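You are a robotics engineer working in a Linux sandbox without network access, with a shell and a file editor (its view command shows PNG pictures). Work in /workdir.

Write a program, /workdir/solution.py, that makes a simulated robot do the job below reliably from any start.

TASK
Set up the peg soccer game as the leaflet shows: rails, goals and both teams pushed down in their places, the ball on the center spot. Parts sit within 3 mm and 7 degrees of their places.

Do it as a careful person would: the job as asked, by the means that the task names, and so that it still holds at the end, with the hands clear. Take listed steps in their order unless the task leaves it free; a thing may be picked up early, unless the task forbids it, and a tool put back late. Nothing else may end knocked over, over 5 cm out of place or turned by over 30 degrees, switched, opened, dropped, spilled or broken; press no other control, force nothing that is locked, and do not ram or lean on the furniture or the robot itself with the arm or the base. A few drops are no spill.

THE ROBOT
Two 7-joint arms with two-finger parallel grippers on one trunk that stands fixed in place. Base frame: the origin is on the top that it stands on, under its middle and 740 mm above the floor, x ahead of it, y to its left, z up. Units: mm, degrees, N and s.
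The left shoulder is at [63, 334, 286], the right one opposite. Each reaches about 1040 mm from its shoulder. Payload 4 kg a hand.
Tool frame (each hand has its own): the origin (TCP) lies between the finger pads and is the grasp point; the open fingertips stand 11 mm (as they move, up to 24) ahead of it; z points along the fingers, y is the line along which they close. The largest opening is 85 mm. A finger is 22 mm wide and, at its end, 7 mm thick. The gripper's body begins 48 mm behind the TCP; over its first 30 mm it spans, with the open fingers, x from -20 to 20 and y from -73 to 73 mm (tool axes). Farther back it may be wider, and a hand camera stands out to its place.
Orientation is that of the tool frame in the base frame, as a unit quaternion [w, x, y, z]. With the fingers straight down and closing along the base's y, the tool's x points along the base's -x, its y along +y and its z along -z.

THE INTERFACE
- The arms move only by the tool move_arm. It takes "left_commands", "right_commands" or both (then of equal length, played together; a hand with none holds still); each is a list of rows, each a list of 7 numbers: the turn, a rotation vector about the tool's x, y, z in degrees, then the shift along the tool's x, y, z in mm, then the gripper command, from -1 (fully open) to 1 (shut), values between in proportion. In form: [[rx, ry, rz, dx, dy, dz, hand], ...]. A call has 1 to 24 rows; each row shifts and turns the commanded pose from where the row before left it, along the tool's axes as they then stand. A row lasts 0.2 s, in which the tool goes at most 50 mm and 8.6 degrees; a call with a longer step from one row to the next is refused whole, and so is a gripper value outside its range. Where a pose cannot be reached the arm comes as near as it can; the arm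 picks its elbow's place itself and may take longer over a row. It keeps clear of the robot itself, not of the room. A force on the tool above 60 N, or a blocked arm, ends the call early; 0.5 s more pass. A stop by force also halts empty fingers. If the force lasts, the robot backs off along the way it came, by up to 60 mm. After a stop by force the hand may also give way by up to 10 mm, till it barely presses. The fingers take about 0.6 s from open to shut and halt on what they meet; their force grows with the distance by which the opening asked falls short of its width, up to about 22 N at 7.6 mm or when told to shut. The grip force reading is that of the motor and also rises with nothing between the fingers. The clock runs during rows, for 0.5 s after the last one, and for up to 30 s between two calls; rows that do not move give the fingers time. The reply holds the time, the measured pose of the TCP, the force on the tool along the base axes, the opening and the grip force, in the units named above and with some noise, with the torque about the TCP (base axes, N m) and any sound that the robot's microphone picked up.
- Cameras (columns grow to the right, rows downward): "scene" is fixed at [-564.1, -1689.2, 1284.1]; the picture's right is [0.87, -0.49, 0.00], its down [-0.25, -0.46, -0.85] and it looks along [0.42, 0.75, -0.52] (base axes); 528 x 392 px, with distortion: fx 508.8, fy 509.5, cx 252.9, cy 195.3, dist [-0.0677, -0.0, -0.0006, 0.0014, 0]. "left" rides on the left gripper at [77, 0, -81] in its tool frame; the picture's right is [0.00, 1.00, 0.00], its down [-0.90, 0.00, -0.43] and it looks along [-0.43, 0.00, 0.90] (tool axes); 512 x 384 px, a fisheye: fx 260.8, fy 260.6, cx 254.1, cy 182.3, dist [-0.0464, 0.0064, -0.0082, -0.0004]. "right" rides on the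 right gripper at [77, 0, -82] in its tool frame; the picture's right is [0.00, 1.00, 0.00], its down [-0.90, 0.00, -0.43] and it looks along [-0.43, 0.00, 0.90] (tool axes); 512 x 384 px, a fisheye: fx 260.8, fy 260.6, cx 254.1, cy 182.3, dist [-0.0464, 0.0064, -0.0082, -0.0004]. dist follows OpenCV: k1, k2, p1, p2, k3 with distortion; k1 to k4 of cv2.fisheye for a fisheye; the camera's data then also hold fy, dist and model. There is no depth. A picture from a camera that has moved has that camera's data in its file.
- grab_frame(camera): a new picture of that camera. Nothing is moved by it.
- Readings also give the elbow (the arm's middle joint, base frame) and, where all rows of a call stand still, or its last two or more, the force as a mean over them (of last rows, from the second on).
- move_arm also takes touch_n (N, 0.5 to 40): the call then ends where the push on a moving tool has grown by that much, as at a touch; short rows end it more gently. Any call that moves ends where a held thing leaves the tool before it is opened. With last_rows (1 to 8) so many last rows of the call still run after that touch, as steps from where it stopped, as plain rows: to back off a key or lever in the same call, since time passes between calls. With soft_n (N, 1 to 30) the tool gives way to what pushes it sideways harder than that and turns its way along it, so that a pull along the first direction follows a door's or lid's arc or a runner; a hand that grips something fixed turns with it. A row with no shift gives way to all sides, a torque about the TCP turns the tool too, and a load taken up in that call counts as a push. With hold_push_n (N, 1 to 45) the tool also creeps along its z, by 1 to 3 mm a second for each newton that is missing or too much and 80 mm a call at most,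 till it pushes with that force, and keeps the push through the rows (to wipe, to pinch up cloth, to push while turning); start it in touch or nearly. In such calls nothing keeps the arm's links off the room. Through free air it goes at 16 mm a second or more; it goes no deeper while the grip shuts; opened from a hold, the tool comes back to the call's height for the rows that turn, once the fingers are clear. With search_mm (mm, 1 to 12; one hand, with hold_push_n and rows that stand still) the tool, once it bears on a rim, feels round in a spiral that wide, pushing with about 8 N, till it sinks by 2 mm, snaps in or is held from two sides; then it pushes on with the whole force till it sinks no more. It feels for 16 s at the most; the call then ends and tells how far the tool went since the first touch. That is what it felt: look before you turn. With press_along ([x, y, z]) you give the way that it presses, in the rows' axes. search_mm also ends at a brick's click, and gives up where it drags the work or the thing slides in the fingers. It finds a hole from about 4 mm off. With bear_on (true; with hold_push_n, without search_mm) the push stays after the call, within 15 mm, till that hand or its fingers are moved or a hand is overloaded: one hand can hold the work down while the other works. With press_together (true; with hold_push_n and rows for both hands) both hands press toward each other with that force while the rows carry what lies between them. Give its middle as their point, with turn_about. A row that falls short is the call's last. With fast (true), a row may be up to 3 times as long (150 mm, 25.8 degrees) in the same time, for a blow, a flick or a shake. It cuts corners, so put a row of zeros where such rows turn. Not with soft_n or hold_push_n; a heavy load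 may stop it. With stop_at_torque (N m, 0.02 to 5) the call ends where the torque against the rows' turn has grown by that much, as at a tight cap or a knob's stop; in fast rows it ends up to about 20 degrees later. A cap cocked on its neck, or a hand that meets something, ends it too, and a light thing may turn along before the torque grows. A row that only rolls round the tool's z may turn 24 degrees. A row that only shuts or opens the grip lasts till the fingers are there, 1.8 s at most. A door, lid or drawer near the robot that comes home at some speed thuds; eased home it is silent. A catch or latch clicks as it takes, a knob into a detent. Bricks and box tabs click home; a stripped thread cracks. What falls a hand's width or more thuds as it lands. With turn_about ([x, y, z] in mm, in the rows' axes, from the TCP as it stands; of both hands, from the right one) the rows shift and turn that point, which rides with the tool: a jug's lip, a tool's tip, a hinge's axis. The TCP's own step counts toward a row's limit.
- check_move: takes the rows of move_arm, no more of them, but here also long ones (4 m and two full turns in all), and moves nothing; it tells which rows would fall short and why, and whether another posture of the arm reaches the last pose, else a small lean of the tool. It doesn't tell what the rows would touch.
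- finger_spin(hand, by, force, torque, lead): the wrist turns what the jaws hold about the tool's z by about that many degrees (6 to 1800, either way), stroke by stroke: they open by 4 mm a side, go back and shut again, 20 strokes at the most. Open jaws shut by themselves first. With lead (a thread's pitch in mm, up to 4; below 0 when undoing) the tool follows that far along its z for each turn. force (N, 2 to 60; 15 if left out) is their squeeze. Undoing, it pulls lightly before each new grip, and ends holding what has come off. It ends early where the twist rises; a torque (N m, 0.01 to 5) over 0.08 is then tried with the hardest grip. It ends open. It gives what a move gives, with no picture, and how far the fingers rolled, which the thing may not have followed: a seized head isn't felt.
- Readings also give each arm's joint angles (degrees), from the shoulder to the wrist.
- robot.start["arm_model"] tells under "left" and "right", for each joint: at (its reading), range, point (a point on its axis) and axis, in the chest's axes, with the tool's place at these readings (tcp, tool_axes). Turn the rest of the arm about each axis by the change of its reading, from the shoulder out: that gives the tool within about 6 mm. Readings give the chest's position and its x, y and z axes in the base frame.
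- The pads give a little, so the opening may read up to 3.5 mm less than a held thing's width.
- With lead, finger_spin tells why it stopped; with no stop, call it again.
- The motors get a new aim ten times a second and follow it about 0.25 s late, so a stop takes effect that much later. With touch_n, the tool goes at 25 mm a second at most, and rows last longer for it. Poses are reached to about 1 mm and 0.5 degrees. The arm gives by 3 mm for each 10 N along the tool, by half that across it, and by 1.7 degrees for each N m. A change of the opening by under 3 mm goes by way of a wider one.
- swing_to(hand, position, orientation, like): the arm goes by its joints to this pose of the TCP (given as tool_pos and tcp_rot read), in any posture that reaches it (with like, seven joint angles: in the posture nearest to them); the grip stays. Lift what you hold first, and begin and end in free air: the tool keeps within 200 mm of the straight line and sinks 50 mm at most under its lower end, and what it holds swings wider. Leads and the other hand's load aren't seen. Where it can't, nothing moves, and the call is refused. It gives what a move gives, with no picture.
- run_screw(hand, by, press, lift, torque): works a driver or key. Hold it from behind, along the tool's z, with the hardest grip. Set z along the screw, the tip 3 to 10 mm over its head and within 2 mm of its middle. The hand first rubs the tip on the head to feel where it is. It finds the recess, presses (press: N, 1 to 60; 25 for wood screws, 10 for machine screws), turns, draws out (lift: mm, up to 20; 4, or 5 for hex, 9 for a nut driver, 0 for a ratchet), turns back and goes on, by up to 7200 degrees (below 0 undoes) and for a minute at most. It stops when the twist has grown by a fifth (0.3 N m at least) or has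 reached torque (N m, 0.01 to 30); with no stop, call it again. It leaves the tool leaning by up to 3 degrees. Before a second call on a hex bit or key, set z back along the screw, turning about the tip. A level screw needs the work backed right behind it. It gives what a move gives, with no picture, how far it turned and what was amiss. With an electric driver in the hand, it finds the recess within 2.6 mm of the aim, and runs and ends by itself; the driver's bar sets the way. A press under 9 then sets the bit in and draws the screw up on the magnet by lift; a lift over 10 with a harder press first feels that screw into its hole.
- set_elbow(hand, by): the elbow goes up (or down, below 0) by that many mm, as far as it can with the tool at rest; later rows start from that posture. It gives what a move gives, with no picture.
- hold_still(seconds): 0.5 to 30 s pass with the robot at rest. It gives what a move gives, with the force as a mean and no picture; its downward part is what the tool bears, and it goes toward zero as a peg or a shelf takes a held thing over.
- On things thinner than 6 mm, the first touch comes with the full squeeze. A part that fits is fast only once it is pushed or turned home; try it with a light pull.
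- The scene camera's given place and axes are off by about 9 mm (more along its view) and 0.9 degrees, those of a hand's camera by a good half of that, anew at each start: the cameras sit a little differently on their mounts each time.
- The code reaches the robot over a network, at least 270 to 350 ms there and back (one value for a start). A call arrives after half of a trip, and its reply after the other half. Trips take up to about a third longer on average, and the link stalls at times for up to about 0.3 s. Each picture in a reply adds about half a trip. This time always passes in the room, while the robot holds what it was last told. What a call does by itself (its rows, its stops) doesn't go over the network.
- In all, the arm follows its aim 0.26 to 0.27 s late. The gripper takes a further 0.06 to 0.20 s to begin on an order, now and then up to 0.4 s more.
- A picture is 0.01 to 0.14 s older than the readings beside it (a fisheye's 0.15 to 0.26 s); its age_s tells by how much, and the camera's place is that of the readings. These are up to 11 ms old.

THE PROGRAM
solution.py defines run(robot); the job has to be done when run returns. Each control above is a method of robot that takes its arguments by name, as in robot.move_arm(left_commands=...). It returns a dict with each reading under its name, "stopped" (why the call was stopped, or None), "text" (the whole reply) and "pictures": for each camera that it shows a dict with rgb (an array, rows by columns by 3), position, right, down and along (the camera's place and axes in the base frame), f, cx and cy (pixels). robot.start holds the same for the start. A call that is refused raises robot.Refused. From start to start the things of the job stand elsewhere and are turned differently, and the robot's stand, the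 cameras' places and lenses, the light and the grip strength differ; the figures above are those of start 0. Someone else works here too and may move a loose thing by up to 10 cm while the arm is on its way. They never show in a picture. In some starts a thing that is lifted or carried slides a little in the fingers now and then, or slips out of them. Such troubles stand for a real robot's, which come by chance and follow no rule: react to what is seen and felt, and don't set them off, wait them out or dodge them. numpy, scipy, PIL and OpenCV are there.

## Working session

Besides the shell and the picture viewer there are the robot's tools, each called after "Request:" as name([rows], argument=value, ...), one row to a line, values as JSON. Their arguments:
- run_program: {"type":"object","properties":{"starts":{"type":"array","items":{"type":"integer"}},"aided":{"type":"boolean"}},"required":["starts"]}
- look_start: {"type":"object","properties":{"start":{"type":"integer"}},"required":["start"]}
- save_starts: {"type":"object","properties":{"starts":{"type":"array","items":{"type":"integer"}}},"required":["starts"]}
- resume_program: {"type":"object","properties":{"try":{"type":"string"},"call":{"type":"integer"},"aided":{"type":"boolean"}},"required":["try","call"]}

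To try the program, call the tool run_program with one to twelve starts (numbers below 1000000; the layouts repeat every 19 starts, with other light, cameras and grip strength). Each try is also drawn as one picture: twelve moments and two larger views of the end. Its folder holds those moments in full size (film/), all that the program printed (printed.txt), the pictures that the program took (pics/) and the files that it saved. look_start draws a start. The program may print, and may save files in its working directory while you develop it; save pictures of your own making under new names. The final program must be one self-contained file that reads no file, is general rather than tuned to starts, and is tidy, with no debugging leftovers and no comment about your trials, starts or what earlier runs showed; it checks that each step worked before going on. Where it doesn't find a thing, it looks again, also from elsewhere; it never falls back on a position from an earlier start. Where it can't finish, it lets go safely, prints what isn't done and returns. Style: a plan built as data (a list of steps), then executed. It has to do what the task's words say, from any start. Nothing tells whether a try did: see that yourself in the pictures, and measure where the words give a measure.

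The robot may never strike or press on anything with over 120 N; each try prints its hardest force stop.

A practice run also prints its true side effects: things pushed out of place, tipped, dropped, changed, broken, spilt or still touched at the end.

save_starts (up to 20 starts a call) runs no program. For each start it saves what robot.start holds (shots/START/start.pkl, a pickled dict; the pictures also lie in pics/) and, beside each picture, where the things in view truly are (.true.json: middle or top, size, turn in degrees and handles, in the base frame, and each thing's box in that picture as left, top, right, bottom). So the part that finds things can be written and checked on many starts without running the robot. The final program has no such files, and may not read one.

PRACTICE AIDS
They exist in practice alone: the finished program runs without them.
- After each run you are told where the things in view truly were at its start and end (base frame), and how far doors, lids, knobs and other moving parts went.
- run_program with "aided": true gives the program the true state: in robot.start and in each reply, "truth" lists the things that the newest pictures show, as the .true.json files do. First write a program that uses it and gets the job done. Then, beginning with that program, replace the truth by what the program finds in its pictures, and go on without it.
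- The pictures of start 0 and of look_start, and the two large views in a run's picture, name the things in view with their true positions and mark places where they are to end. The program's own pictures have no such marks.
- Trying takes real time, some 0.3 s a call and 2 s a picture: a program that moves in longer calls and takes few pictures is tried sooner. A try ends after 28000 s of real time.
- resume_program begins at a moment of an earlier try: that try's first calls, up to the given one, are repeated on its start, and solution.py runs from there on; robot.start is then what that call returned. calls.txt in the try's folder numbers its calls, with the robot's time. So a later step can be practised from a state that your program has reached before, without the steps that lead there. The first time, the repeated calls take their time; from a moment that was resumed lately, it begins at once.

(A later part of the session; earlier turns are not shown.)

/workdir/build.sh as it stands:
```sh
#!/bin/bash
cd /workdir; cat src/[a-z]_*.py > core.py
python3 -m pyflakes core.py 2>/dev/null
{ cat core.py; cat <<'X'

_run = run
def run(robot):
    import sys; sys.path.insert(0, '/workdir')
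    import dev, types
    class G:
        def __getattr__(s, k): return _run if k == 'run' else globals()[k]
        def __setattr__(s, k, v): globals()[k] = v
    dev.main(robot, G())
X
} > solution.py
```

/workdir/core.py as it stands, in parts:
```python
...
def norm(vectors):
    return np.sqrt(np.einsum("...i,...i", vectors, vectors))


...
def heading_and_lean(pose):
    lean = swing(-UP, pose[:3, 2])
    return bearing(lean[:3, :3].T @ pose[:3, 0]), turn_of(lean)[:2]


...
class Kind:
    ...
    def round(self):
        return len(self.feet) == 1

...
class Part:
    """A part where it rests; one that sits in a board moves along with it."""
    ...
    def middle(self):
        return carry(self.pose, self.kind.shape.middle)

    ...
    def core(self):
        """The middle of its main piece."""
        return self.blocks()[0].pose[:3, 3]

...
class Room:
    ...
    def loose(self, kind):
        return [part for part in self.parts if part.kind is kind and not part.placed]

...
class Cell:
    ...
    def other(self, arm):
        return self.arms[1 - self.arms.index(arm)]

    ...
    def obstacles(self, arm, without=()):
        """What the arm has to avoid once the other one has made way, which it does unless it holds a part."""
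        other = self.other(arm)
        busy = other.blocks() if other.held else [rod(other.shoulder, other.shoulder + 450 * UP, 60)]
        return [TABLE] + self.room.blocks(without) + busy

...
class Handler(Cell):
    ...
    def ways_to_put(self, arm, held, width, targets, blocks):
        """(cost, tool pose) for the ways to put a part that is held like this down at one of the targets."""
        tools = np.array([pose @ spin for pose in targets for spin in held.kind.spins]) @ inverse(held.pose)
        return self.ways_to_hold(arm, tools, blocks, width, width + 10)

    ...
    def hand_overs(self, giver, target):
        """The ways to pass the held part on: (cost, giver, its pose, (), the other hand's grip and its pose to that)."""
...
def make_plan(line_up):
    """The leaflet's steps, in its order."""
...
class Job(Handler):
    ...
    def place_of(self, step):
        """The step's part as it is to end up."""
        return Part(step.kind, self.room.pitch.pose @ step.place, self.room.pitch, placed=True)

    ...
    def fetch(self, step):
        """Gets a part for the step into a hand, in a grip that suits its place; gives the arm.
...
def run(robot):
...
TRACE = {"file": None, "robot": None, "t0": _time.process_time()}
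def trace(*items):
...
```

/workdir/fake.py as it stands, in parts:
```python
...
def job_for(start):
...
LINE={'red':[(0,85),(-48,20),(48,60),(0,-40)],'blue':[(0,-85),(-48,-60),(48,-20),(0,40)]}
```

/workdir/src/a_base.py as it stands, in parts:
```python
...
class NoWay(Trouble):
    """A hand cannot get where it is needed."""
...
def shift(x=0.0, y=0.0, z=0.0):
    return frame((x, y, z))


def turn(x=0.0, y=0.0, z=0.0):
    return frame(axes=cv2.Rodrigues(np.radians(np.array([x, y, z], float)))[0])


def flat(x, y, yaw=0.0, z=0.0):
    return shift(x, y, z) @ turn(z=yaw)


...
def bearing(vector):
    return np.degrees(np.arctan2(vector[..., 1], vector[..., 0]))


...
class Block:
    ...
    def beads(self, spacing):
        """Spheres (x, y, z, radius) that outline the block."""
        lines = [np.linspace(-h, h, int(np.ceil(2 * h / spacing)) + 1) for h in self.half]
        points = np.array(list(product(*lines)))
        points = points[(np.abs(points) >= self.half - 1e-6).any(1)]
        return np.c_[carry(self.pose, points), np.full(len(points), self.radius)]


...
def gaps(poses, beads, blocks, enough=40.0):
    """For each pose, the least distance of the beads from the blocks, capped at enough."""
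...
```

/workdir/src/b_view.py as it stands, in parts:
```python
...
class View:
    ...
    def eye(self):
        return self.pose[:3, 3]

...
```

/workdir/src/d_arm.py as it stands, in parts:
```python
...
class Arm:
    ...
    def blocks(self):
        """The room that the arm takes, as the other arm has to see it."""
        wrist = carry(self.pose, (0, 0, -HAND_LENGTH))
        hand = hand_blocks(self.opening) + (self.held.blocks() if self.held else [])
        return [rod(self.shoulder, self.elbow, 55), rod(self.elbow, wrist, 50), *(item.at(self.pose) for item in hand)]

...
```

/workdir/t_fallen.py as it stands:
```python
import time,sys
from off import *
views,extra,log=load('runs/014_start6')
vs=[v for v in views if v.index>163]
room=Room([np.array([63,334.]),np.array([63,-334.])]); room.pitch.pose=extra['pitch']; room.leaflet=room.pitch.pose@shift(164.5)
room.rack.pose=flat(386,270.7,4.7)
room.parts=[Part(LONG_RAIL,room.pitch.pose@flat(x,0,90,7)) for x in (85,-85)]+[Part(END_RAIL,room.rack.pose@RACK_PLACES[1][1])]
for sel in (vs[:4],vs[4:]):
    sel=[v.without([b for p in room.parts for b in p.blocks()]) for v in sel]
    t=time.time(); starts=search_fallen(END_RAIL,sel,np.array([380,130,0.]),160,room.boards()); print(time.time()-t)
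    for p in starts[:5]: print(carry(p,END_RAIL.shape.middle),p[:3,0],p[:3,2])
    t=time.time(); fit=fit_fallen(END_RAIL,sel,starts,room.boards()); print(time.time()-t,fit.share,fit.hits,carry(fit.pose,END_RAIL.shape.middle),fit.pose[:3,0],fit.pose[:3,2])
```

```bash
cd /workdir && cat > lint.py <<'EOF'
import ast,sys,builtins,re
src=open(sys.argv[1]).read(); t=ast.parse(src)
import symtable
top=symtable.symtable(src,'x','exec'); G={s.get_name() for s in top.get_symbols() if s.is_assigned() or s.is_imported() or s.is_namespace()}|set(dir(builtins))
def walk(tb):
    for s in tb.get_symbols():
        if s.is_global() and s.is_referenced() and s.get_name() not in G: print('undefined',s.get_name(),'in',tb.get_name())
    for c in tb.get_children(): walk(c)
walk(top)
words=re.findall(r'\w+',src)
from collections import Counter
C=Counter(words)
for n in ast.walk(t):
    if isinstance(n,(ast.FunctionDef,ast.ClassDef)) and C[n.name]<2 and not n.name.startswith('__') and n.name!='run': print('unused',n.name)
for n in G-set(dir(builtins)):
    if C[n]<2 and n!='run': print('unused global',n)
defs={n.name for n in ast.walk(t) if isinstance(n,ast.FunctionDef)}|{n.attr for n in ast.walk(t) if isinstance(n,ast.Attribute) and isinstance(n.ctx,ast.Store)}|{n.target.id for n in ast.walk(t) if isinstance(n,ast.AnnAssign)}
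for n in ast.walk(t):
    if isinstance(n,ast.Attribute) and n.attr not in defs:
        b=ast.unparse(n.value)
        if b.split('.')[-1] in('self','arm','room','part','kind','held','step','giver','taker','other','view','goal','grip','fit','job') and n.attr not in('shape','sum','max','min'): print('attr?',b,n.attr,n.lineno)
EOF
sed -i 's#python3 -m pyflakes core.py 2>/dev/null#python3 lint.py core.py#' build.sh && ./build.sh
cat > dev.py <<'EOF'
import pickle,time,sys,os,traceback,zlib
import numpy as np
import cv2
def slim(r):
    r={k:v for k,v in r.items() if k not in ('scene','left','right')}
    if r.get('pictures'): r['pictures']={c:{**p,'rgb':cv2.imencode('.png',p['rgb'])[1]} for c,p in r['pictures'].items()}
    return r
class Wrap:
    """Logs every call for offline study; can open the fingers during a carry, to practise recovery."""
    def __init__(s,robot,cfg):
        s._r=robot; s.start=robot.start; s.Refused=robot.Refused; s.log=[('start',{},robot.start)]; s.truth=robot.start.get('truth'); s.t=0; s.calls=0
        s.cfg=cfg; s.rng=np.random.default_rng(zlib.crc32(robot.start['pictures']['scene']['rgb'].tobytes())+cfg.get('seed',0)); s.cur=None; s.due=None; s.drops=0; s.jobs=[]
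    def inject(s,kw):
        for arm in s.jobs[0].arms:
            rows=kw.get(arm.name+'_commands')
            if not rows or not arm.held or arm.origin is None: continue
            if arm.origin is not s.cur:
                s.cur=arm.origin; s.due=None; name=arm.held.kind.name.split()[-1]
                if s.drops<s.cfg.get('most',3) and s.rng.random()<s.cfg.get(name,0):
                    s.due=int(s.rng.integers(2,12) if s.rng.random()<0.3 else s.rng.integers(12,90 if name=='rail' else 42))
            if s.due is None or 'touch_n' in kw: continue
            if s.due>=len(rows): s.due-=len(rows); continue
            k=min(s.due,14); s.due=None; s.drops+=1
            c=1-2*min(arm.held_width+12,85)/85; Z=[0.0]*6
            more=(rows[k:k+5]+[Z+[1.0]]*5)[:5]
            kw[arm.name+'_commands']=rows[:k]+[r[:6]+[c if i<3 else 1.0] for i,r in enumerate(more)]+[Z+[1.0]]*4
            s.core.trace('INJECT drop',arm.held.kind.name,'row',k,'of',len(rows))
    def __getattr__(s,name):
        f=getattr(s._r,name)
        def g(**kw):
            if name=='move_arm' and s.cfg: s.inject(kw)
            r=f(**kw); s.log.append((name,kw,slim(r))); s.calls=len(s.log)-1; s.t=r.get('t',s.t)
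            if r.get('truth'): s.truth=r['truth']
            if r.get('stopped') and "row's line" not in r['stopped']: s.core.trace('STOP',r['stopped'][:150])
            if 'sound' in r['text'] or 'microphone' in r['text']: s.core.trace('SOUND',[l for l in r['text'].split('\n') if 'sound' in l or 'microphone' in l])
            return r
        return g
    def dump(s,**extra):
        for _,_,r in s.log:
            for c in ('scene','left','right'):
                if c in r and isinstance(r[c],dict) and 'rgb' in r[c]: del r[c]
        pickle.dump((s.log,extra),open('log.pkl','wb'))
def main(robot,core):
    cfg=eval(open('/workdir/inject.txt').read())
    w=Wrap(robot,cfg); w.core=core; core.TRACE['robot']=w; core.TRACE['file']=open('trace.txt','w')
    jobs=w.jobs; J=core.Job; snaps=[]
    class Job(J):
        def __init__(s,r): J.__init__(s,r); jobs.append(s)
        def execute(s,plan): return J.execute(s,[plan[k] for k in cfg['steps']] if 'steps' in cfg else plan)
        def snap(s,*what):
            r=s.room; snaps.append((w.calls,what,[b.pose for b in (r.pitch,r.rack,r.stand)],r.leaflet,[(p.kind.name,p.pose,p.board and p.board.name,p.placed,p.set_aside) for p in r.parts]))
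        def look_for(s,kind,point,likely=()):
            s.snap('look_for',kind.name,point,likely); core.trace('look for',kind.name,point); J.look_for(s,kind,point,likely)
        def candidates(s,goal):
            s.snap('candidates',goal.kind.name,goal.pose); return J.candidates(s,goal)
    core.Job=Job
    try: core.run(w)
    except Exception: traceback.print_exc(file=core.TRACE['file']); print('CRASH',traceback.format_exc()[-400:])
    finally:
        core.TRACE['file'].flush(); j=jobs[0]
        w.dump(mounts={a.name:a.mount for a in j.arms},pitch=j.room.pitch.pose,snaps=snaps)
EOF
cat > t_plan.py <<'EOF'
import sys,time
from fake import *
class Sim(Job):
    def pick(s,part,choices):
        c=min(choices,key=lambda c:c[0]); arm=c[1]; s.active=arm; s.room.parts.remove(part); arm.held=Part(part.kind,c[4].pose); arm.held_width=c[4].width
        s.note=f'{part.kind.name} {part.middle.round()} {arm.name} cost {c[0]:.1f} lean {norm(heading_and_lean(c[2])[1]):.0f}'; return arm
    def set_down(s,arm,spots):
        h=arm.held; w=s.ways_to_put(arm,h,arm.held_width,spots,s.obstacles(arm))
        p=Part(h.kind,w[0][1]@h.pose,set_aside=True); s.room.parts.append(p); arm.held=None; print('     ASIDE',s.note,'->',p.middle.round(),p.upright)
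    def find_anywhere(s,kind): pass
    def slide_clear(s,parts): print('   SLIDE?'); return False
def plan_all(j,steps,quiet=True):
    r=j.room
    for step in steps:
        t0=time.time()
        try:
            arm=j.fetch(step); arm.held=None
            if not quiet or time.time()-t0>8: print('  ',step.name,j.note,f'{time.time()-t0:.1f}s')
        except Trouble as e: print('  FAIL',step.name,e,[p.middle for p in r.loose(step.kind)])
        r.parts.append(Part(step.kind,r.pitch.pose@step.place,r.pitch,True))
if __name__=='__main__':
  for s in map(int,sys.argv[1:]):
    j=job_for(s); j.__class__=Sim; print('== start',s)
    plan_all(j,make_plan(LINE),len(sys.argv)>2)
EOF
timeout 250 python3 t_plan.py 0 & timeout 250 python3 t_fallen.py; wait
```

```text
attr? other T 622
== start 0
   far long rail long rail [326. 268.  26.] right cost 2.9 lean 0 1.6s
   near long rail long rail [327. 302.  26.] right cost 2.3 lean 0 1.4s
   end rail at the red end end rail [325. 200.  20.] right cost 2.0 lean 0 1.8s
   end rail at the blue end end rail [325. 234.  20.] right cost 1.3 lean 0 1.4s
   goal at the red end goal [ 290. -211.   40.] left cost 1.6 lean 0 0.4s
   goal at the blue end goal [ 290. -259.   40.] left cost 1.2 lean 0 0.3s
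   red player at (0, 85) red player [ 223. -309.   27.] left cost 2.1 lean 10 3.2s
   red player at (-48, 20) red player [ 334. -341.   27.] right cost 2.3 lean 10 2.5s
   red player at (48, 60) red player [ 586. -279.   27.] right cost 1.1 lean 0 2.7s
  FAIL red player at (0, -40) no red player is to be found []
   blue player at (0, -85) blue player [220. -48.  27.] right cost 1.8 lean 10 2.6s
   blue player at (-48, -60) blue player [168.  62.  27.] right cost 0.9 lean 0 1.7s
   blue player at (48, -20) blue player [ 658. -281.   27.] right cost 1.4 lean 0 1.5s
   blue player at (0, 40) blue player [  41. -157.   27.] left cost 1.5 lean 0 2.9s
   ball on the center spot ball [ 432. -306.   10.] right cost 2.4 lean 0 4.8s
13.595776796340942
[388. 170.  15.] [-1.  0.  0.] [ 0.    0.5  -0.87]
[372. 170.  15.] [-1.  0.  0.] [ 0.    0.5  -0.87]
[404. 150.  15.] [1. 0. 0.] [ 0.   -0.5   0.87]
[372. 150.  15.] [-1.  0.  0.] [ 0.    0.5  -0.87]
[408. 170.  15.] [1. 0. 0.] [ 0.   -0.5   0.87]
7.923115253448486 0.941519908823128 337 [390.25 163.8    3.  ] [-1.   -0.01  0.  ] [ 0.01 -1.    0.  ]
13.127368688583374
[396. 150.  15.] [1. 0. 0.] [ 0.   -0.5   0.87]
[376. 146.  21.] [-1.  0.  0.] [ 0.    0.5  -0.87]
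[384. 170.  15.] [-1.  0.  0.] [ 0.    0.5  -0.87]
[412. 146.  21.] [1. 0. 0.] [ 0.   -0.5   0.87]
[344. 146.  21.] [-1.  0.  0.] [ 0.    0.5  -0.87]
7.161033868789673 0.9041681790683607 170 [389.98 163.71   3.  ] [-1.   -0.01  0.  ] [ 0.01 -1.    0.  ]
```

```bash
cd /workdir && cat > t_plan2.py <<'EOF'
import sys,time
from t_plan import *
class Sim2(Sim):
    def hand_over(s,giver,target):
        t=time.time(); ch=s.hand_overs(giver,target)
        if not ch: raise NoWay('no hand-over')
        c=min(ch,key=lambda c:c[0]); taker=s.other(giver); g=c[4]
        print(f'     hand-over {len(ch)} cost {c[0]:.1f} grip {g.cost:.1f} w{g.width} giver',c[2][:3,3],heading_and_lean(c[2]),'taker',heading_and_lean(c[2]@c[5]),f'{time.time()-t:.1f}s')
        taker.held=Part(giver.held.kind,g.pose); taker.held_width=g.width; giver.held=None; return taker
    slide_clear=Job.slide_clear
    def finger_on(s,point,force,way=np.eye(4),without=()):
        s.first_reachable=lambda ch,p: (_ for _ in ()).throw(NoWay('x')) if not ch else min(ch,key=lambda c:c[0])
        for a in s.arms: a.move=lambda *a,**k:None
        print('     finger on',point,way[:3,3]); return Job.finger_on(s,point,force,way,without)
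    def look_for(s,kind,point,likely=()):
        s.room.parts=[p for p in s.room.parts if not np.allclose(p.pose,likely[1])]+[Part(kind,likely[0])]
def lying(kind,x,y,yaw,z=0):
    return Part(kind,flat(x,y,yaw,z+kind.width/2)@turn(x=90)@shift(*-kind.shape.middle))
steps=make_plan(LINE)
rng=np.random.default_rng(int(sys.argv[1]))
for n in range(12):
    j=job_for(6); j.__class__=Sim2; r=j.room; k=2 if n==0 else rng.integers(6); step=steps[k]
    for st in steps[:k+1]:
        r.parts.remove(r.loose(st.kind)[0])
        if st is not step: r.parts.append(j.place_of(st))
    while 1:
        on=rng.random()<0.5
        p=lying(step.kind,391,163.8,180) if n==0 else lying(step.kind,365+rng.uniform(-70,70),-5+rng.uniform(-120,120),rng.uniform(0,360),18) if on else lying(step.kind,365+rng.uniform(-200,100),-5+rng.uniform(-300,300),rng.uniform(0,360))
        if gaps([np.eye(4)],p.beads(),r.blocks())[0]>-0.1 or n==0: break
    r.parts.append(p); t=time.time(); print('==',step.name,p.middle,round(bearing(p.pose[:3,0])))
    try: arm=j.fetch(step); print('   ok',j.note,f'{time.time()-t:.0f}s')
    except Trouble as e: print('   FAIL',e,f'{time.time()-t:.0f}s')
EOF
timeout 500 python3 t_plan2.py 0 2>&1 | grep -v "^ *finger on [lr]\|dragged"
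```

```text
== end rail at the red end [391.  163.8   3. ] 180
     hand-over 75 cost 5.3 grip 0.0 w6 giver [390.   -2.5 130. ] (np.float64(-160.0), array([-42.29, -15.39])) taker (np.float64(20.000000000000004), array([42.29, 15.39])) 3.9s
   ok end rail [391. 164.   3.] left cost 13.1 lean 0 8s
== end rail at the blue end [165.82 209.44   3.  ] 12
     hand-over 63 cost 5.4 grip 0.0 w6 giver [390.   -2.5 130. ] (np.float64(160.0), array([ 42.29, -15.39])) taker (np.float64(-20.000000000000014), array([-42.29,  15.39])) 3.4s
   ok end rail [166. 209.   3.] right cost 11.6 lean 0 11s
== near long rail [316.04 -16.92  21.  ] -73
     hand-over 113 cost 4.8 grip 0.0 w6 giver [390.   -2.5 130. ] (np.float64(0.0), array([-45.,   0.])) taker (np.float64(0.0), array([45.,  0.])) 4.0s
   ok long rail [316. -17.  21.] left cost 11.5 lean 0 9s
== goal at the red end [351.64 -77.36  23.  ] 33
     hand-over 97 cost 4.6 grip 0.0 w10 giver [390.   -2.5 130. ] (np.float64(-90.0), array([-45.,  -0.])) taker (np.float64(7.016709298534875e-15), array([45.,  0.])) 1.3s
   ok goal [352. -77.  23.] left cost 12.4 lean 0 4s
== near long rail [ 395.69 -121.16   21.  ] -87
     hand-over 117 cost 4.6 grip 0.0 w6 giver [340.  -5. 130.] (np.float64(0.0), array([-45.,   0.])) taker (np.float64(0.0), array([45.,  0.])) 3.8s
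   ok long rail [ 396. -121.   21.] left cost 11.5 lean 0 13s
== far long rail [355.24 106.85  21.  ] -158
     hand-over 115 cost 4.9 grip 0.0 w6 giver [390.   -2.5 130. ] (np.float64(0.0), array([45.,  0.])) taker (np.float64(0.0), array([-45.,   0.])) 3.8s
   ok long rail [355. 107.  21.] right cost 11.5 lean 0 16s
== end rail at the blue end [386.37 -59.28  21.  ] -107
     hand-over 112 cost 4.8 grip 0.0 w6 giver [390.   -2.5 130. ] (np.float64(0.0), array([45.,  0.])) taker (np.float64(0.0), array([-45.,   0.])) 3.7s
   ok end rail [386. -59.  21.] right cost 11.5 lean 0 14s
== end rail at the blue end [192.82  42.26   3.  ] 71
     hand-over 63 cost 5.4 grip 0.0 w6 giver [390.   -2.5 130. ] (np.float64(160.0), array([ 42.29, -15.39])) taker (np.float64(-20.000000000000014), array([-42.29,  15.39])) 3.7s
   ok end rail [193.  42.   3.] right cost 11.4 lean 0 13s
== goal at the blue end [394.18  64.4   23.  ] -72
     finger on [365.6   55.27  28.  ] [-26.36 -51.1    0.  ]
 drag goal [-22.92 -44.44   0.  ]
     hand-over 81 cost 4.7 grip 0.0 w10 giver [390.   -2.5 130. ] (np.float64(-90.0), array([45.,  0.])) taker (np.float64(-7.016709298534876e-15), array([-45.,   0.])) 1.4s
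   ok goal [371.  20.  23.] right cost 12.5 lean 0 22s
== goal at the red end [394.61  11.57  23.  ] -63
     hand-over 81 cost 4.7 grip 0.0 w10 giver [390.   -2.5 130. ] (np.float64(-90.0), array([45.,  0.])) taker (np.float64(-7.016709298534876e-15), array([-45.,   0.])) 1.3s
   ok goal [395.  12.  23.] right cost 12.5 lean 0 4s
== near long rail [203.21 130.67   3.  ] 101
     ASIDE red player [223. -28.  27.] right cost 1.2 lean 0 -> [ 595. -340.   27.] True
     hand-over 58 cost 5.9 grip 0.0 w6 giver [390.   -2.5 180. ] (np.float64(160.0), array([ 42.29, -15.39])) taker (np.float64(-20.000000000000014), array([-42.29,  15.39])) 3.9s
   ok long rail [203. 131.   3.] right cost 10.9 lean 0 13s
== goal at the blue end [392.46 -46.28  23.  ] 63
     hand-over 97 cost 4.5 grip 0.0 w10 giver [390.   -2.5 130. ] (np.float64(-90.0), array([-45.,  -0.])) taker (np.float64(7.016709298534875e-15), array([45.,  0.])) 1.5s
   ok goal [392. -46.  23.] left cost 12.5 lean 0 4s
```

```bash
cd /workdir && echo "dict(rail=0.3,goal=0.45,most=2,steps=range(6))" > inject.txt && ./build.sh
```

```text
attr? other T 622
```

Request:
run_program(starts=[0,3,5,9,10,12])

```text
start 0: the program ran to its end; ended at 745 s after 328 calls; force stops 0; side effects: none; picture: runs/015_start0/film.png
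truly, at the start (base frame, mm): long rail middle [326.0, 268.0, 27.0], turned -1.0 degrees; end rail middle [325.0, 200.0, 20.0], turned -1.0 degrees; white goal middle [290.0, -259.0, 40.0], turned -90.0 degrees; red peg player middle [334.0, -341.0, 27.0], turned -130.0 degrees; red peg player middle [586.0, -279.0, 27.0], turned 138.0 degrees; red peg player middle [223.0, -309.0, 27.0], turned -10.0 degrees; long rail middle [327.0, 302.0, 27.0], turned -1.0 degrees; end rail middle [325.0, 234.0, 20.0], turned -1.0 degrees; white goal middle [290.0, -211.0, 40.0], turned -90.0 degrees; blue peg player middle [168.0, 62.0, 27.0], turned 178.0 degrees; blue peg player middle [41.0, -157.0, 27.0], turned 93.0 degrees; blue peg player middle [220.0, -48.0, 27.0], turned -56.0 degrees; blue peg player middle [658.0, -281.0, 27.0], turned 82.0 degrees; white wooden ball middle [432.0, -306.0, 10.0], turned 159.0 degrees; peg soccer leaflet middle [629.0, -5.0, 133.0], turned -90.0 degrees; soccer pitch middle [365.0, -5.0, 9.0], turned -90.0 degrees
truly, at the end (base frame, mm): long rail middle [450.0, -5.0, 29.0], turned 90.0 degrees; end rail middle [365.0, 130.0, 34.0], turned 0.0 degrees; white goal middle [366.0, -120.0, 42.0], turned -90.0 degrees; red peg player middle [334.0, -341.0, 27.0], turned -130.0 degrees; red peg player middle [586.0, -279.0, 27.0], turned 138.0 degrees; red peg player middle [122.0, -38.0, 27.0], turned -147.0 degrees; red peg player middle [223.0, -309.0, 27.0], turned -10.0 degrees; long rail middle [280.0, -5.0, 29.0], turned -90.0 degrees; end rail middle [364.0, -140.0, 34.0], turned 180.0 degrees; white goal middle [365.0, 110.0, 42.0], turned -90.0 degrees; blue peg player middle [168.0, 62.0, 27.0], turned 178.0 degrees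; blue peg player middle [41.0, -157.0, 27.0], turned 93.0 degrees; blue peg player middle [220.0, -48.0, 27.0], turned -56.0 degrees; blue peg player middle [658.0, -281.0, 27.0], turned 82.0 degrees; white wooden ball middle [432.0, -306.0, 10.0], turned 159.0 degrees; catch cup middle [255.0, 645.0, 9.0], turned -90.0 degrees
The game is set up.

start 3: the program ran to its end; ended at 684 s after 318 calls; force stops 0; side effects: none; picture: runs/015_start3/film.png
truly, at the start (base frame, mm): long rail middle [370.0, 271.0, 27.0], turned 7.0 degrees; end rail middle [379.0, 203.0, 20.0], turned 7.0 degrees; white goal middle [290.0, -259.0, 40.0], turned -90.0 degrees; red peg player middle [491.0, -138.0, 27.0], turned -88.0 degrees; red peg player middle [544.0, -247.0, 27.0], turned 153.0 degrees; red peg player middle [436.0, -365.0, 27.0], turned -75.0 degrees; red peg player middle [387.0, -362.0, 27.0], turned -147.0 degrees; long rail middle [366.0, 304.0, 27.0], turned 7.0 degrees; end rail middle [375.0, 237.0, 20.0], turned 7.0 degrees; white goal middle [290.0, -211.0, 40.0], turned -90.0 degrees; blue peg player middle [159.0, -180.0, 27.0], turned 79.0 degrees; blue peg player middle [175.0, -257.0, 27.0], turned -94.0 degrees; blue peg player middle [351.0, -305.0, 27.0], turned -57.0 degrees; blue peg player middle [158.0, -300.0, 27.0], turned -144.0 degrees; white wooden ball middle [325.0, -347.0, 10.0], turned -141.0 degrees; peg soccer leaflet middle [629.0, -5.0, 133.0], turned -90.0 degrees
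truly, at the end (base frame, mm): long rail middle [449.0, -4.0, 29.0], turned 90.0 degrees; end rail middle [364.0, 130.0, 34.0], turned 0.0 degrees; white goal middle [365.0, -119.0, 42.0], turned -90.0 degrees; red peg player middle [491.0, -138.0, 27.0], turned -88.0 degrees; red peg player middle [544.0, -247.0, 27.0], turned 153.0 degrees; red peg player middle [436.0, -365.0, 27.0], turned -75.0 degrees; red peg player middle [387.0, -362.0, 27.0], turned -147.0 degrees; long rail middle [279.0, -5.0, 29.0], turned -90.0 degrees; end rail middle [365.0, -140.0, 34.0], turned 0.0 degrees; white goal middle [365.0, 110.0, 42.0], turned -89.0 degrees; blue peg player middle [159.0, -180.0, 27.0], turned 79.0 degrees; blue peg player middle [175.0, -257.0, 27.0], turned -94.0 degrees; blue peg player middle [351.0, -305.0, 27.0], turned -57.0 degrees; blue peg player middle [158.0, -300.0, 27.0], turned -144.0 degrees; white wooden ball middle [325.0, -347.0, 10.0], turned -141.0 degrees; marble run base middle [365.0, 645.0, 123.0], turned -90.0 degrees
The game is set up.

start 5: the program ran to its end; ended at 791 s after 351 calls; force stops 0; side effects: none; picture: runs/015_start5/film.png
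truly, at the start (base frame, mm): long rail middle [339.0, 267.0, 27.0], turned -1.0 degrees; end rail middle [337.0, 199.0, 20.0], turned -1.0 degrees; white goal middle [290.0, -259.0, 40.0], turned -90.0 degrees; red peg player middle [456.0, -383.0, 27.0], turned -170.0 degrees; red peg player middle [515.0, -320.0, 9.0], turned -180.0 degrees; red peg player middle [499.0, -169.0, 27.0], turned -35.0 degrees; red peg player middle [317.0, -320.0, 27.0], turned 41.0 degrees; long rail middle [339.0, 301.0, 27.0], turned -1.0 degrees; end rail middle [338.0, 233.0, 20.0], turned -1.0 degrees; white goal middle [290.0, -211.0, 40.0], turned -90.0 degrees; blue peg player middle [371.0, -355.0, 27.0], turned -146.0 degrees; blue peg player middle [196.0, -7.0, 27.0], turned -163.0 degrees; blue peg player middle [473.0, -327.0, 27.0], turned -104.0 degrees; blue peg player middle [494.0, -3.0, 27.0], turned 57.0 degrees; white wooden ball middle [243.0, -99.0, 10.0], turned 30.0 degrees; peg soccer leaflet middle [629.0, -5.0, 133.0], turned -90.0 degrees
truly, at the end (base frame, mm): long rail middle [450.0, -4.0, 29.0], turned -90.0 degrees; end rail middle [365.0, 130.0, 34.0], turned 0.0 degrees; white goal middle [365.0, -120.0, 42.0], turned -90.0 degrees; red peg player middle [456.0, -383.0, 27.0], turned -170.0 degrees; red peg player middle [515.0, -320.0, 9.0], turned -180.0 degrees; red peg player middle [499.0, -169.0, 27.0], turned -35.0 degrees; red peg player middle [317.0, -320.0, 27.0], turned 41.0 degrees; long rail middle [280.0, -5.0, 29.0], turned -90.0 degrees; end rail middle [366.0, -139.0, 34.0], turned -180.0 degrees; white goal middle [364.0, 110.0, 42.0], turned -90.0 degrees; blue peg player middle [371.0, -355.0, 27.0], turned -146.0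 degrees; blue peg player middle [196.0, -7.0, 27.0], turned -163.0 degrees; blue peg player middle [473.0, -327.0, 27.0], turned -104.0 degrees; blue peg player middle [494.0, -3.0, 27.0], turned 57.0 degrees; white wooden ball middle [243.0, -99.0, 10.0], turned 30.0 degrees; catch cup middle [255.0, 645.0, 9.0], turned -90.0 degrees
The game is set up.

start 9: the program ran to its end; ended at 246 s after 90 calls; force stops 0; side effects: none; picture: runs/015_start9/film.png
truly, at the start (base frame, mm): long rail middle [284.0, -58.0, 27.0], turned 1.0 degrees; end rail middle [285.0, -126.0, 20.0], turned 1.0 degrees; white goal middle [240.0, -609.0, 40.0], turned -90.0 degrees; red peg player middle [281.0, -692.0, 27.0], turned 50.0 degrees; red peg player middle [241.0, -667.0, 27.0], turned -2.0 degrees; red peg player middle [167.0, -461.0, 27.0], turned 77.0 degrees; red peg player middle [449.0, -334.0, 27.0], turned -114.0 degrees; long rail middle [283.0, -24.0, 27.0], turned 1.0 degrees; end rail middle [284.0, -92.0, 20.0], turned 1.0 degrees; white goal middle [240.0, -561.0, 40.0], turned -90.0 degrees; blue peg player middle [549.0, -632.0, 27.0], turned 113.0 degrees; blue peg player middle [98.0, -574.0, 27.0], turned -167.0 degrees; blue peg player middle [56.0, -613.0, 27.0], turned -132.0 degrees; blue peg player middle [140.0, -523.0, 27.0], turned -72.0 degrees; white wooden ball middle [168.0, -405.0, 10.0], turned -165.0 degrees; long spacer middle [420.0, 39.0, 40.0], turned -90.0 degrees
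truly, at the end (base frame, mm): long rail middle [289.0, -353.0, 40.0], turned 15.0 degrees; end rail middle [284.0, -125.0, 20.0], turned 1.0 degrees; white goal middle [240.0, -609.0, 40.0], turned -90.0 degrees; red peg player middle [281.0, -692.0, 27.0], turned 50.0 degrees; red peg player middle [241.0, -667.0, 27.0], turned -2.0 degrees; red peg player middle [167.0, -461.0, 27.0], turned 77.0 degrees; red peg player middle [449.0, -334.0, 27.0], turned -114.0 degrees; long rail middle [282.0, -24.0, 27.0], turned 1.0 degrees; end rail middle [284.0, -91.0, 20.0], turned 1.0 degrees; white goal middle [240.0, -561.0, 40.0], turned -90.0 degrees; blue peg player middle [549.0, -632.0, 27.0], turned 113.0 degrees; blue peg player middle [56.0, -613.0, 27.0], turned -132.0 degrees; blue peg player middle [140.0, -523.0, 27.0], turned -72.0 degrees; white wooden ball middle [168.0, -405.0, 10.0], turned -165.0 degrees; soccer pitch middle [315.0, -355.0, 9.0], turned -90.0 degrees; team stand middle [315.0, -585.0, 8.0], turned -90.0 degrees
Stopped: the left hand finds no clear way.
Not done: far long rail, near long rail, end rail at the red end, end rail at the blue end, goal at the red end, goal at the blue end, red player at (0, 85), red player at (-48, 20), red player at (48, 60), red player at (0, -40), blue player at (0, -85), blue player at (-48, -60), blue player at (48, -20), blue player at (0, 40), ball on the center spot

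start 10: the program ran to its end; ended at 974 s after 381 calls; force stops 0; side effects: none; picture: runs/015_start10/film.png
truly, at the start (base frame, mm): long rail middle [301.0, 261.0, 27.0], turned -7.0 degrees; end rail middle [293.0, 193.0, 20.0], turned -7.0 degrees; white goal middle [264.0, -257.0, 40.0], turned -91.0 degrees; red peg player middle [451.0, -353.0, 27.0], turned 0.0 degrees; red peg player middle [163.0, -143.0, 27.0], turned 79.0 degrees; red peg player middle [174.0, -9.0, 27.0], turned 7.0 degrees; red peg player middle [499.0, -79.0, 27.0], turned -115.0 degrees; long rail middle [305.0, 294.0, 27.0], turned -7.0 degrees; end rail middle [297.0, 227.0, 20.0], turned -7.0 degrees; white goal middle [265.0, -209.0, 40.0], turned -91.0 degrees; blue peg player middle [498.0, -144.0, 27.0], turned 163.0 degrees; blue peg player middle [390.0, -362.0, 27.0], turned 81.0 degrees; blue peg player middle [464.0, -312.0, 27.0], turned -89.0 degrees; blue peg player middle [296.0, -387.0, 27.0], turned 109.0 degrees; white wooden ball middle [180.0, -282.0, 10.0], turned -8.0 degrees; peg soccer leaflet middle [629.0, -5.0, 133.0], turned -90.0 degrees
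truly, at the end (base frame, mm): long rail middle [450.0, -5.0, 29.0], turned -90.0 degrees; end rail middle [248.0, -124.0, 38.0], turned 17.0 degrees; white goal middle [264.0, -257.0, 40.0], turned -91.0 degrees; red peg player middle [451.0, -353.0, 27.0], turned 0.0 degrees; red peg player middle [155.0, -160.0, 9.0], turned -153.0 degrees; red peg player middle [150.0, -37.0, 9.0], turned -36.0 degrees; red peg player middle [499.0, -79.0, 27.0], turned -115.0 degrees; long rail middle [298.0, -9.0, 47.0], turned -88.0 degrees; end rail middle [238.0, -91.0, 38.0], turned 17.0 degrees; white goal middle [265.0, -209.0, 40.0], turned -91.0 degrees; blue peg player middle [498.0, -144.0, 27.0], turned 163.0 degrees; blue peg player middle [390.0, -362.0, 27.0], turned 81.0 degrees; blue peg player middle [464.0, -312.0, 27.0], turned -89.0 degrees; blue peg player middle [296.0, -387.0, 27.0], turned 109.0 degrees; white wooden ball middle [180.0, -282.0, 10.0], turned -8.0 degrees; catch cup middle [255.0, 645.0, 9.0], turned -90.0 degrees
Stopped: the fingers met the long rail too early.
Not done: near long rail, end rail at the red end, end rail at the blue end, goal at the red end, goal at the blue end, red player at (0, 85), red player at (-48, 20), red player at (48, 60), red player at (0, -40), blue player at (0, -85), blue player at (-48, -60), blue player at (48, -20), blue player at (0, 40), ball on the center spot

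start 12: the program ran to its end; ended at 826 s after 304 calls; force stops 0; side effects: none; picture: runs/015_start12/film.png
truly, at the start (base frame, mm): long rail middle [276.0, 231.0, 27.0], turned 1.0 degrees; end rail middle [277.0, 163.0, 20.0], turned 1.0 degrees; white goal middle [290.0, -309.0, 40.0], turned -90.0 degrees; red peg player middle [357.0, -375.0, 9.0], turned 177.0 degrees; red peg player middle [155.0, -264.0, 27.0], turned -137.0 degrees; red peg player middle [502.0, -106.0, 27.0], turned -32.0 degrees; red peg player middle [466.0, -389.0, 27.0], turned 145.0 degrees; long rail middle [276.0, 265.0, 27.0], turned 1.0 degrees; end rail middle [277.0, 197.0, 20.0], turned 1.0 degrees; white goal middle [290.0, -261.0, 40.0], turned -90.0 degrees; blue peg player middle [498.0, -163.0, 27.0], turned -157.0 degrees; blue peg player middle [95.0, -90.0, 27.0], turned 149.0 degrees; blue peg player middle [187.0, -347.0, 27.0], turned -38.0 degrees; blue peg player middle [210.0, -49.0, 27.0], turned -34.0 degrees; white wooden ball middle [178.0, -217.0, 10.0], turned -110.0 degrees; soccer pitch middle [365.0, -55.0, 9.0], turned -90.0 degrees
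truly, at the end (base frame, mm): long rail middle [450.0, -55.0, 29.0], turned 90.0 degrees; end rail middle [365.0, 80.0, 34.0], turned 0.0 degrees; white goal middle [290.0, -309.0, 40.0], turned -90.0 degrees; red peg player middle [357.0, -375.0, 9.0], turned 177.0 degrees; red peg player middle [155.0, -264.0, 27.0], turned -137.0 degrees; red peg player middle [502.0, -106.0, 27.0], turned -32.0 degrees; red peg player middle [466.0, -389.0, 27.0], turned 145.0 degrees; long rail middle [280.0, -56.0, 29.0], turned -90.0 degrees; end rail middle [317.0, 198.0, 26.0], turned 2.0 degrees; white goal middle [290.0, -261.0, 40.0], turned -90.0 degrees; blue peg player middle [498.0, -163.0, 27.0], turned -157.0 degrees; blue peg player middle [95.0, -90.0, 27.0], turned 149.0 degrees; blue peg player middle [187.0, -347.0, 27.0], turned -38.0 degrees; blue peg player middle [210.0, -49.0, 27.0], turned -34.0 degrees; white wooden ball middle [178.0, -217.0, 10.0], turned -110.0 degrees; catch cup middle [255.0, 595.0, 9.0], turned -90.0 degrees
Stopped: no end rail can be taken to its place.
Not done: end rail at the blue end, goal at the red end, goal at the blue end, red player at (0, 85), red player at (-48, 20), red player at (48, 60), red player at (0, -40), blue player at (0, -85), blue player at (-48, -60), blue player at (48, -20), blue player at (0, 40), ball on the center spot
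```

```bash
cd /workdir; for s in 0 3 5; do echo "## $s"; grep -v "board\|found\|own view\|calib\|leaflet\|  push" runs/015_start$s/trace.txt | cut -c1-170 | awk '/INJECT|slipped/{p=1} p'  | head -42; done
```

```text
## 0
[142 t341 c102] INJECT drop long rail row 13 of 16
[144 t348 c102] look for long rail [296.35  -6.11 136.19]
[157 t371 c133] fallen long rail [285.15  -6.08  39.15] [ 0.19 -0.98  0.  ] [0.02 0.01 1.  ] 0.76 443
[170 t423 c152] fallen long rail [285.11  -6.2   39.36] [ 0.19 -0.98  0.  ] [0. 0. 1.] 0.79 422
[170 t423 c153] trouble: the long rail slipped out of the fingers
[172 t446 c154] pick long rail right [285.2   -6.12  64.34] (101.14 [-0.19  0.21]) 0.00 6
[174 t447 c154] refit long rail [285.74  -7.85  17.86] [ 0.71 -1.58  0.  ] 0.85 105
[177 t452 c154] refit long rail [286.26 -12.17  17.86] [ 0.52 -4.32  0.  ] 0.82 64
[179 t456 c154] closed 6.40 [-0.34  0.15  0.07] [-0.03 -0.25 -1.25]
[189 t472 c155] shown 0.89 278 [ 7.02 -0.37  0.84] [-0.01 -0.41  0.2 ]
[197 t490 c156] touch -0.14 [-0.37 -0.27] 0.04 [0.5 0.3 0.1] [ 0.03 -0.03  0.07]
[202 t497 c156] in place long rail 1 0.80 94 0.14
[202 t497 c156] === step end rail at the red end
[205 t505 c158] pick end rail right [325.06 200.74  44.49] (178.48 [ 0. -0.]) 0.00 6
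[210 t513 c158] closed 6.60 [-0.15  0.1   0.3 ] [-1.02  0.05 -0.71]
[220 t530 c162] shown 0.72 286 [-0.13  0.17 -1.29] [ 0.99  1.15 -0.35]
[229 t554 c162] touch 0.71 [-0.34 -0.44] -0.07 [1.  0.2 0.8] [ 0.02  0.07 -0.05]
[234 t560 c162] in place end rail 1 0.74 138 1.32
[234 t560 c162] === step end rail at the blue end
[237 t566 c164] pick end rail right [325.31 234.96  44.49] (178.77 [ 0. -0.]) 0.00 6
[242 t575 c164] closed 6.20 [ 0.01 -0.14  0.13] [ 0.22  0.92 -1.21]
[253 t593 c165] shown 0.73 283 [ 1.13  0.33 -1.23] [ 1.23 -1.71 -0.1 ]
[263 t618 c166] touch 1.16 [-0.29  0.03] -0.04 [ 0.1 -0.1  0.3] [-0.03  0.01  0.01]
[268 t625 c166] in place end rail 1 0.73 120 0.89
[268 t625 c166] === step goal at the red end
[274 t644 c167] pick goal left [ 290.18 -211.47   82.45] (0.06 [-0. -0.]) 0.00 10
[279 t653 c167] closed 9.80 [-0.07  0.27 -0.14] [-1.67  1.57 -1.25]
[287 t669 c167] touch -0.00 [-0.    0.49] -0.06 [0.8 0.  0.5] [ 0.01 -0.12 -0.01]
[292 t676 c168] in place goal 1 0.97 104 1.11
[292 t676 c168] === step goal at the blue end
[294 t682 c168] pick goal left [ 290.46 -258.94   82.45] (-0.13 [-0.  0.]) 0.00 10
[299 t690 c168] closed 10.00 [ 0.11  0.21 -0.14] [ 0.5   1.26 -0.55]
[307 t705 c169] touch 0.00 [0.74 0.02] -0.10 [-0.5  0.6  0.2] [ 0.01  0.03 -0.04]
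[312 t712 c169] in place goal 1 0.95 101 0.94
[325 t734 c171] in place long rail 4 0.76 338 0.35
[325 t734 c171] in place long rail 4 0.73 329 0.38
[325 t734 c171] in place end rail 4 0.77 258 0.96
[325 t734 c171] in place end rail 4 0.78 276 1.03
[325 t734 c171] in place goal 4 0.91 412 0.97
[325 t734 c171] in place goal 4 0.95 399 0.55
## 3
[126 t289 c64] INJECT drop long rail row 0 of 4
[128 t295 c65] touch 12.39 [ 0.57 -0.04] 0.17 [-1.3  0.6  1. ] [-0.   -0.12 -0.04]
[131 t299 c65] touch 12.15 [-0.16  0.26] -0.23 [-0.3 -0.2  0.2] [-0.01 -0.05  0.06]
[134 t303 c65] touch 12.25 [ 0.54 -0.34] -0.23 [-0.3  0.1 -0. ] [ 0.05  0.05 -0.01]
[137 t308 c65] touch 12.27 [-0.29  0.5 ] 0.01 [ 0.9 -0.2  0.1] [-0.04 -0.09 -0.07]
[140 t312 c65] touch 12.35 [-0.06 -0.27] 0.01 [0.6 0.7 1.6] [ 0.02  0.17 -0.05]
[143 t316 c65] touch 12.15 [-0.26 -0.54] 0.01 [-0.19  1.5   0.4 ] [ 0.05  0.03 -0.07]
[154 t334 c70] shown 0.91 304 [ -0.32  -0.04 -11.84] [ 0.25 -0.52 -0.22]
[162 t357 c70] touch 0.79 [ 0.48 -0.05] -0.12 [0.1 0.4 0.8] [ 0.04 -0.19 -0.15]
[167 t364 c71] in place long rail 1 0.77 136 1.60
[167 t364 c71] === step end rail at the red end
[170 t372 c72] pick end rail left [379.28 203.41  44.49] (7.56 [-0. -0.]) 0.00 6
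[175 t380 c72] closed 6.40 [-0.29  0.69  1.76] [-0.67  1.    0.29]
[186 t399 c73] shown 0.88 343 [ 0.3   0.4  -0.21] [ 0.69 -0.51 -0.15]
[195 t417 c74] touch 11.91 [-1.24  0.53] -0.21 [-0.4  0.5  0.3] [-0.    0.   -0.06]
[201 t429 c74] in place end rail 1 0.76 150 1.53
[201 t429 c74] === step end rail at the blue end
[204 t435 c76] pick end rail left [374.53 236.48  44.49] (7.61 [-0. -0.]) 0.00 6
[209 t443 c76] closed 6.50 [ 0.18 -0.5  -0.01] [-0.78 -0.85 -1.01]
[219 t460 c77] shown 0.91 359 [ 0.14  0.39 -0.2 ] [ 0.61 -0.5  -0.2 ]
[228 t482 c78] touch 0.65 [-0.07 -0.24] -0.27 [ 0.8  -0.01  0.7 ] [-0.02  0.05 -0.  ]
[233 t489 c78] in place end rail 1 0.79 155 0.85
[233 t489 c78] === step goal at the red end
[235 t493 c78] pick goal left [ 290.05 -211.93   82.45] (0.35 [-0. -0.]) 0.00 10
[240 t501 c78] closed 10.20 [-0.08  0.34 -0.02] [ 0.35  1.55 -1.65]
[248 t518 c79] touch -0.09 [0.3  0.17] 0.18 [-0.2  0.2  0.8] [ 0.03  0.02 -0.02]
[253 t525 c79] in place goal 1 0.99 104 0.49
[253 t525 c79] === step goal at the blue end
[255 t531 c80] pick goal left [ 289.97 -258.75   82.45] (0.15 [-0. -0.]) 0.00 10
[260 t539 c80] closed 10.10 [0.05 0.12 0.22] [ 0.35 -0.17 -1.05]
[264 t546 c80] INJECT drop goal row 2 of 8
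[266 t551 c80] look for goal [ 366.35 -120.78  174.03]
[279 t573 c94] fallen goal [ 364.69 -118.91   41.56] [ 1.    0.01 -0.  ] [0. 0. 1.] 0.78 252
[291 t608 c108] fallen goal [ 364.74 -119.14   41.93] [-1.   -0.   -0.01] [-0.01 -0.    1.  ] 0.80 264
[291 t608 c112] trouble: the goal slipped out of the fingers
[299 t649 c113] finger on right [ 1.71  0.27 -0.7 ] [-0.2  0.3  0.6]
[299 t649 c113] pressed -0.72
[303 t653 c114] in place goal 1 0.91 106 0.42
[315 t674 c115] in place long rail 4 0.87 415 0.30
[315 t674 c115] in place long rail 4 0.65 272 0.54
[315 t674 c116] in place end rail 4 0.53 199 0.46
[315 t674 c116] in place end rail 4 0.64 259 1.10
## 5
[190 t408 c75] INJECT drop end rail row 3 of 13
[192 t412 c75] look for end rail [362.99 -96.51 137.78]
[205 t434 c97] fallen end rail [361.5  -92.32  34.55] [0.37 0.93 0.  ] [-0. -0.  1.] 0.89 613
[218 t478 c112] fallen end rail [361.48 -92.23  34.12] [0.37 0.93 0.  ] [-0.02  0.01 -1.  ] 0.81 454
[218 t478 c120] trouble: the end rail slipped out of the fingers
[220 t505 c123] pick end rail right [380.13 -45.86  59.64] (68.58 [0.39 0.87]) 9.00 6
[222 t506 c123] refit end rail [361.89 -92.56  50.12] [ 0.16 -0.22  0.  ] 0.78 110
[225 t512 c123] refit end rail [361.77 -92.62  50.12] [-0.11 -0.06  0.  ] 0.91 101
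[227 t515 c123] closed 6.40 [-0.16  0.23 -0.05] [-0.4   0.09 -0.56]
[228 t516 c123] INJECT drop end rail row 3 of 6
[230 t522 c123] look for end rail [379.88 -46.42  73.69]
[243 t544 c145] fallen end rail [361.73 -89.99  34.24] [0.36 0.93 0.  ] [ 0.01 -0.    1.  ] 0.82 599
[256 t588 c159] fallen end rail [361.51 -89.71  34.34] [0.36 0.93 0.  ] [ 0.01 -0.01  1.  ] 0.82 595
[256 t588 c164] trouble: the end rail slipped out of the fingers
[258 t610 c165] pick end rail right [361.83 -89.91  58.82] (68.92 [0.47 0.76]) 0.00 6
[260 t611 c166] refit end rail [360.9  -89.95  18.34] [-0.39 -0.36  0.  ] 0.84 168
[263 t616 c166] refit end rail [360.64 -91.02  18.34] [-0.26 -1.07  0.  ] 0.87 157
[265 t620 c166] closed 6.30 [ 0.17 -0.07 -0.07] [ 0.2   0.38 -0.08]
[275 t637 c169] shown 0.72 291 [ 0.91 -0.   -4.44] [-0.99  0.01  0.1 ]
[284 t659 c170] touch 8.96 [0.31 0.58] -0.18 [-0.41 -1.1  -0.5 ] [-0.01  0.02 -0.06]
[291 t671 c170] in place end rail 1 0.86 150 0.68
[291 t671 c170] === step goal at the red end
[297 t690 c171] pick goal left [ 290.78 -210.75   82.45] (-0.04 [-0.  0.]) 0.00 10
[302 t698 c172] closed 10.00 [ 0.16 -0.17 -0.15] [ 0.48 -0.9   0.75]
[310 t714 c172] touch 0.36 [-0.04 -0.2 ] 0.27 [ 0.1 -0.3  0.7] [-0.01 -0.01 -0.  ]
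[315 t721 c172] in place goal 1 0.98 104 0.49
[315 t721 c172] === step goal at the blue end
[317 t726 c173] pick goal left [ 290.24 -258.39   82.45] (-0.21 [-0.  0.]) 0.00 10
[322 t735 c173] closed 10.10 [0.06 0.03 0.13] [ 1.22 -0.59 -0.25]
[330 t750 c173] touch 0.40 [ 0.76 -0.24] 0.17 [-0.1  0.6 -0.2] [0.01 0.01 0.04]
[335 t757 c173] in place goal 1 0.98 104 0.33
[348 t780 c175] in place long rail 4 0.76 335 0.51
[348 t780 c175] in place long rail 4 0.60 270 1.07
[348 t780 c175] in place end rail 4 0.71 256 1.59
[348 t780 c176] in place end rail 4 0.70 258 0.78
[348 t780 c176] in place goal 4 0.96 400 0.69
[348 t780 c176] in place goal 4 0.91 394 0.37
```

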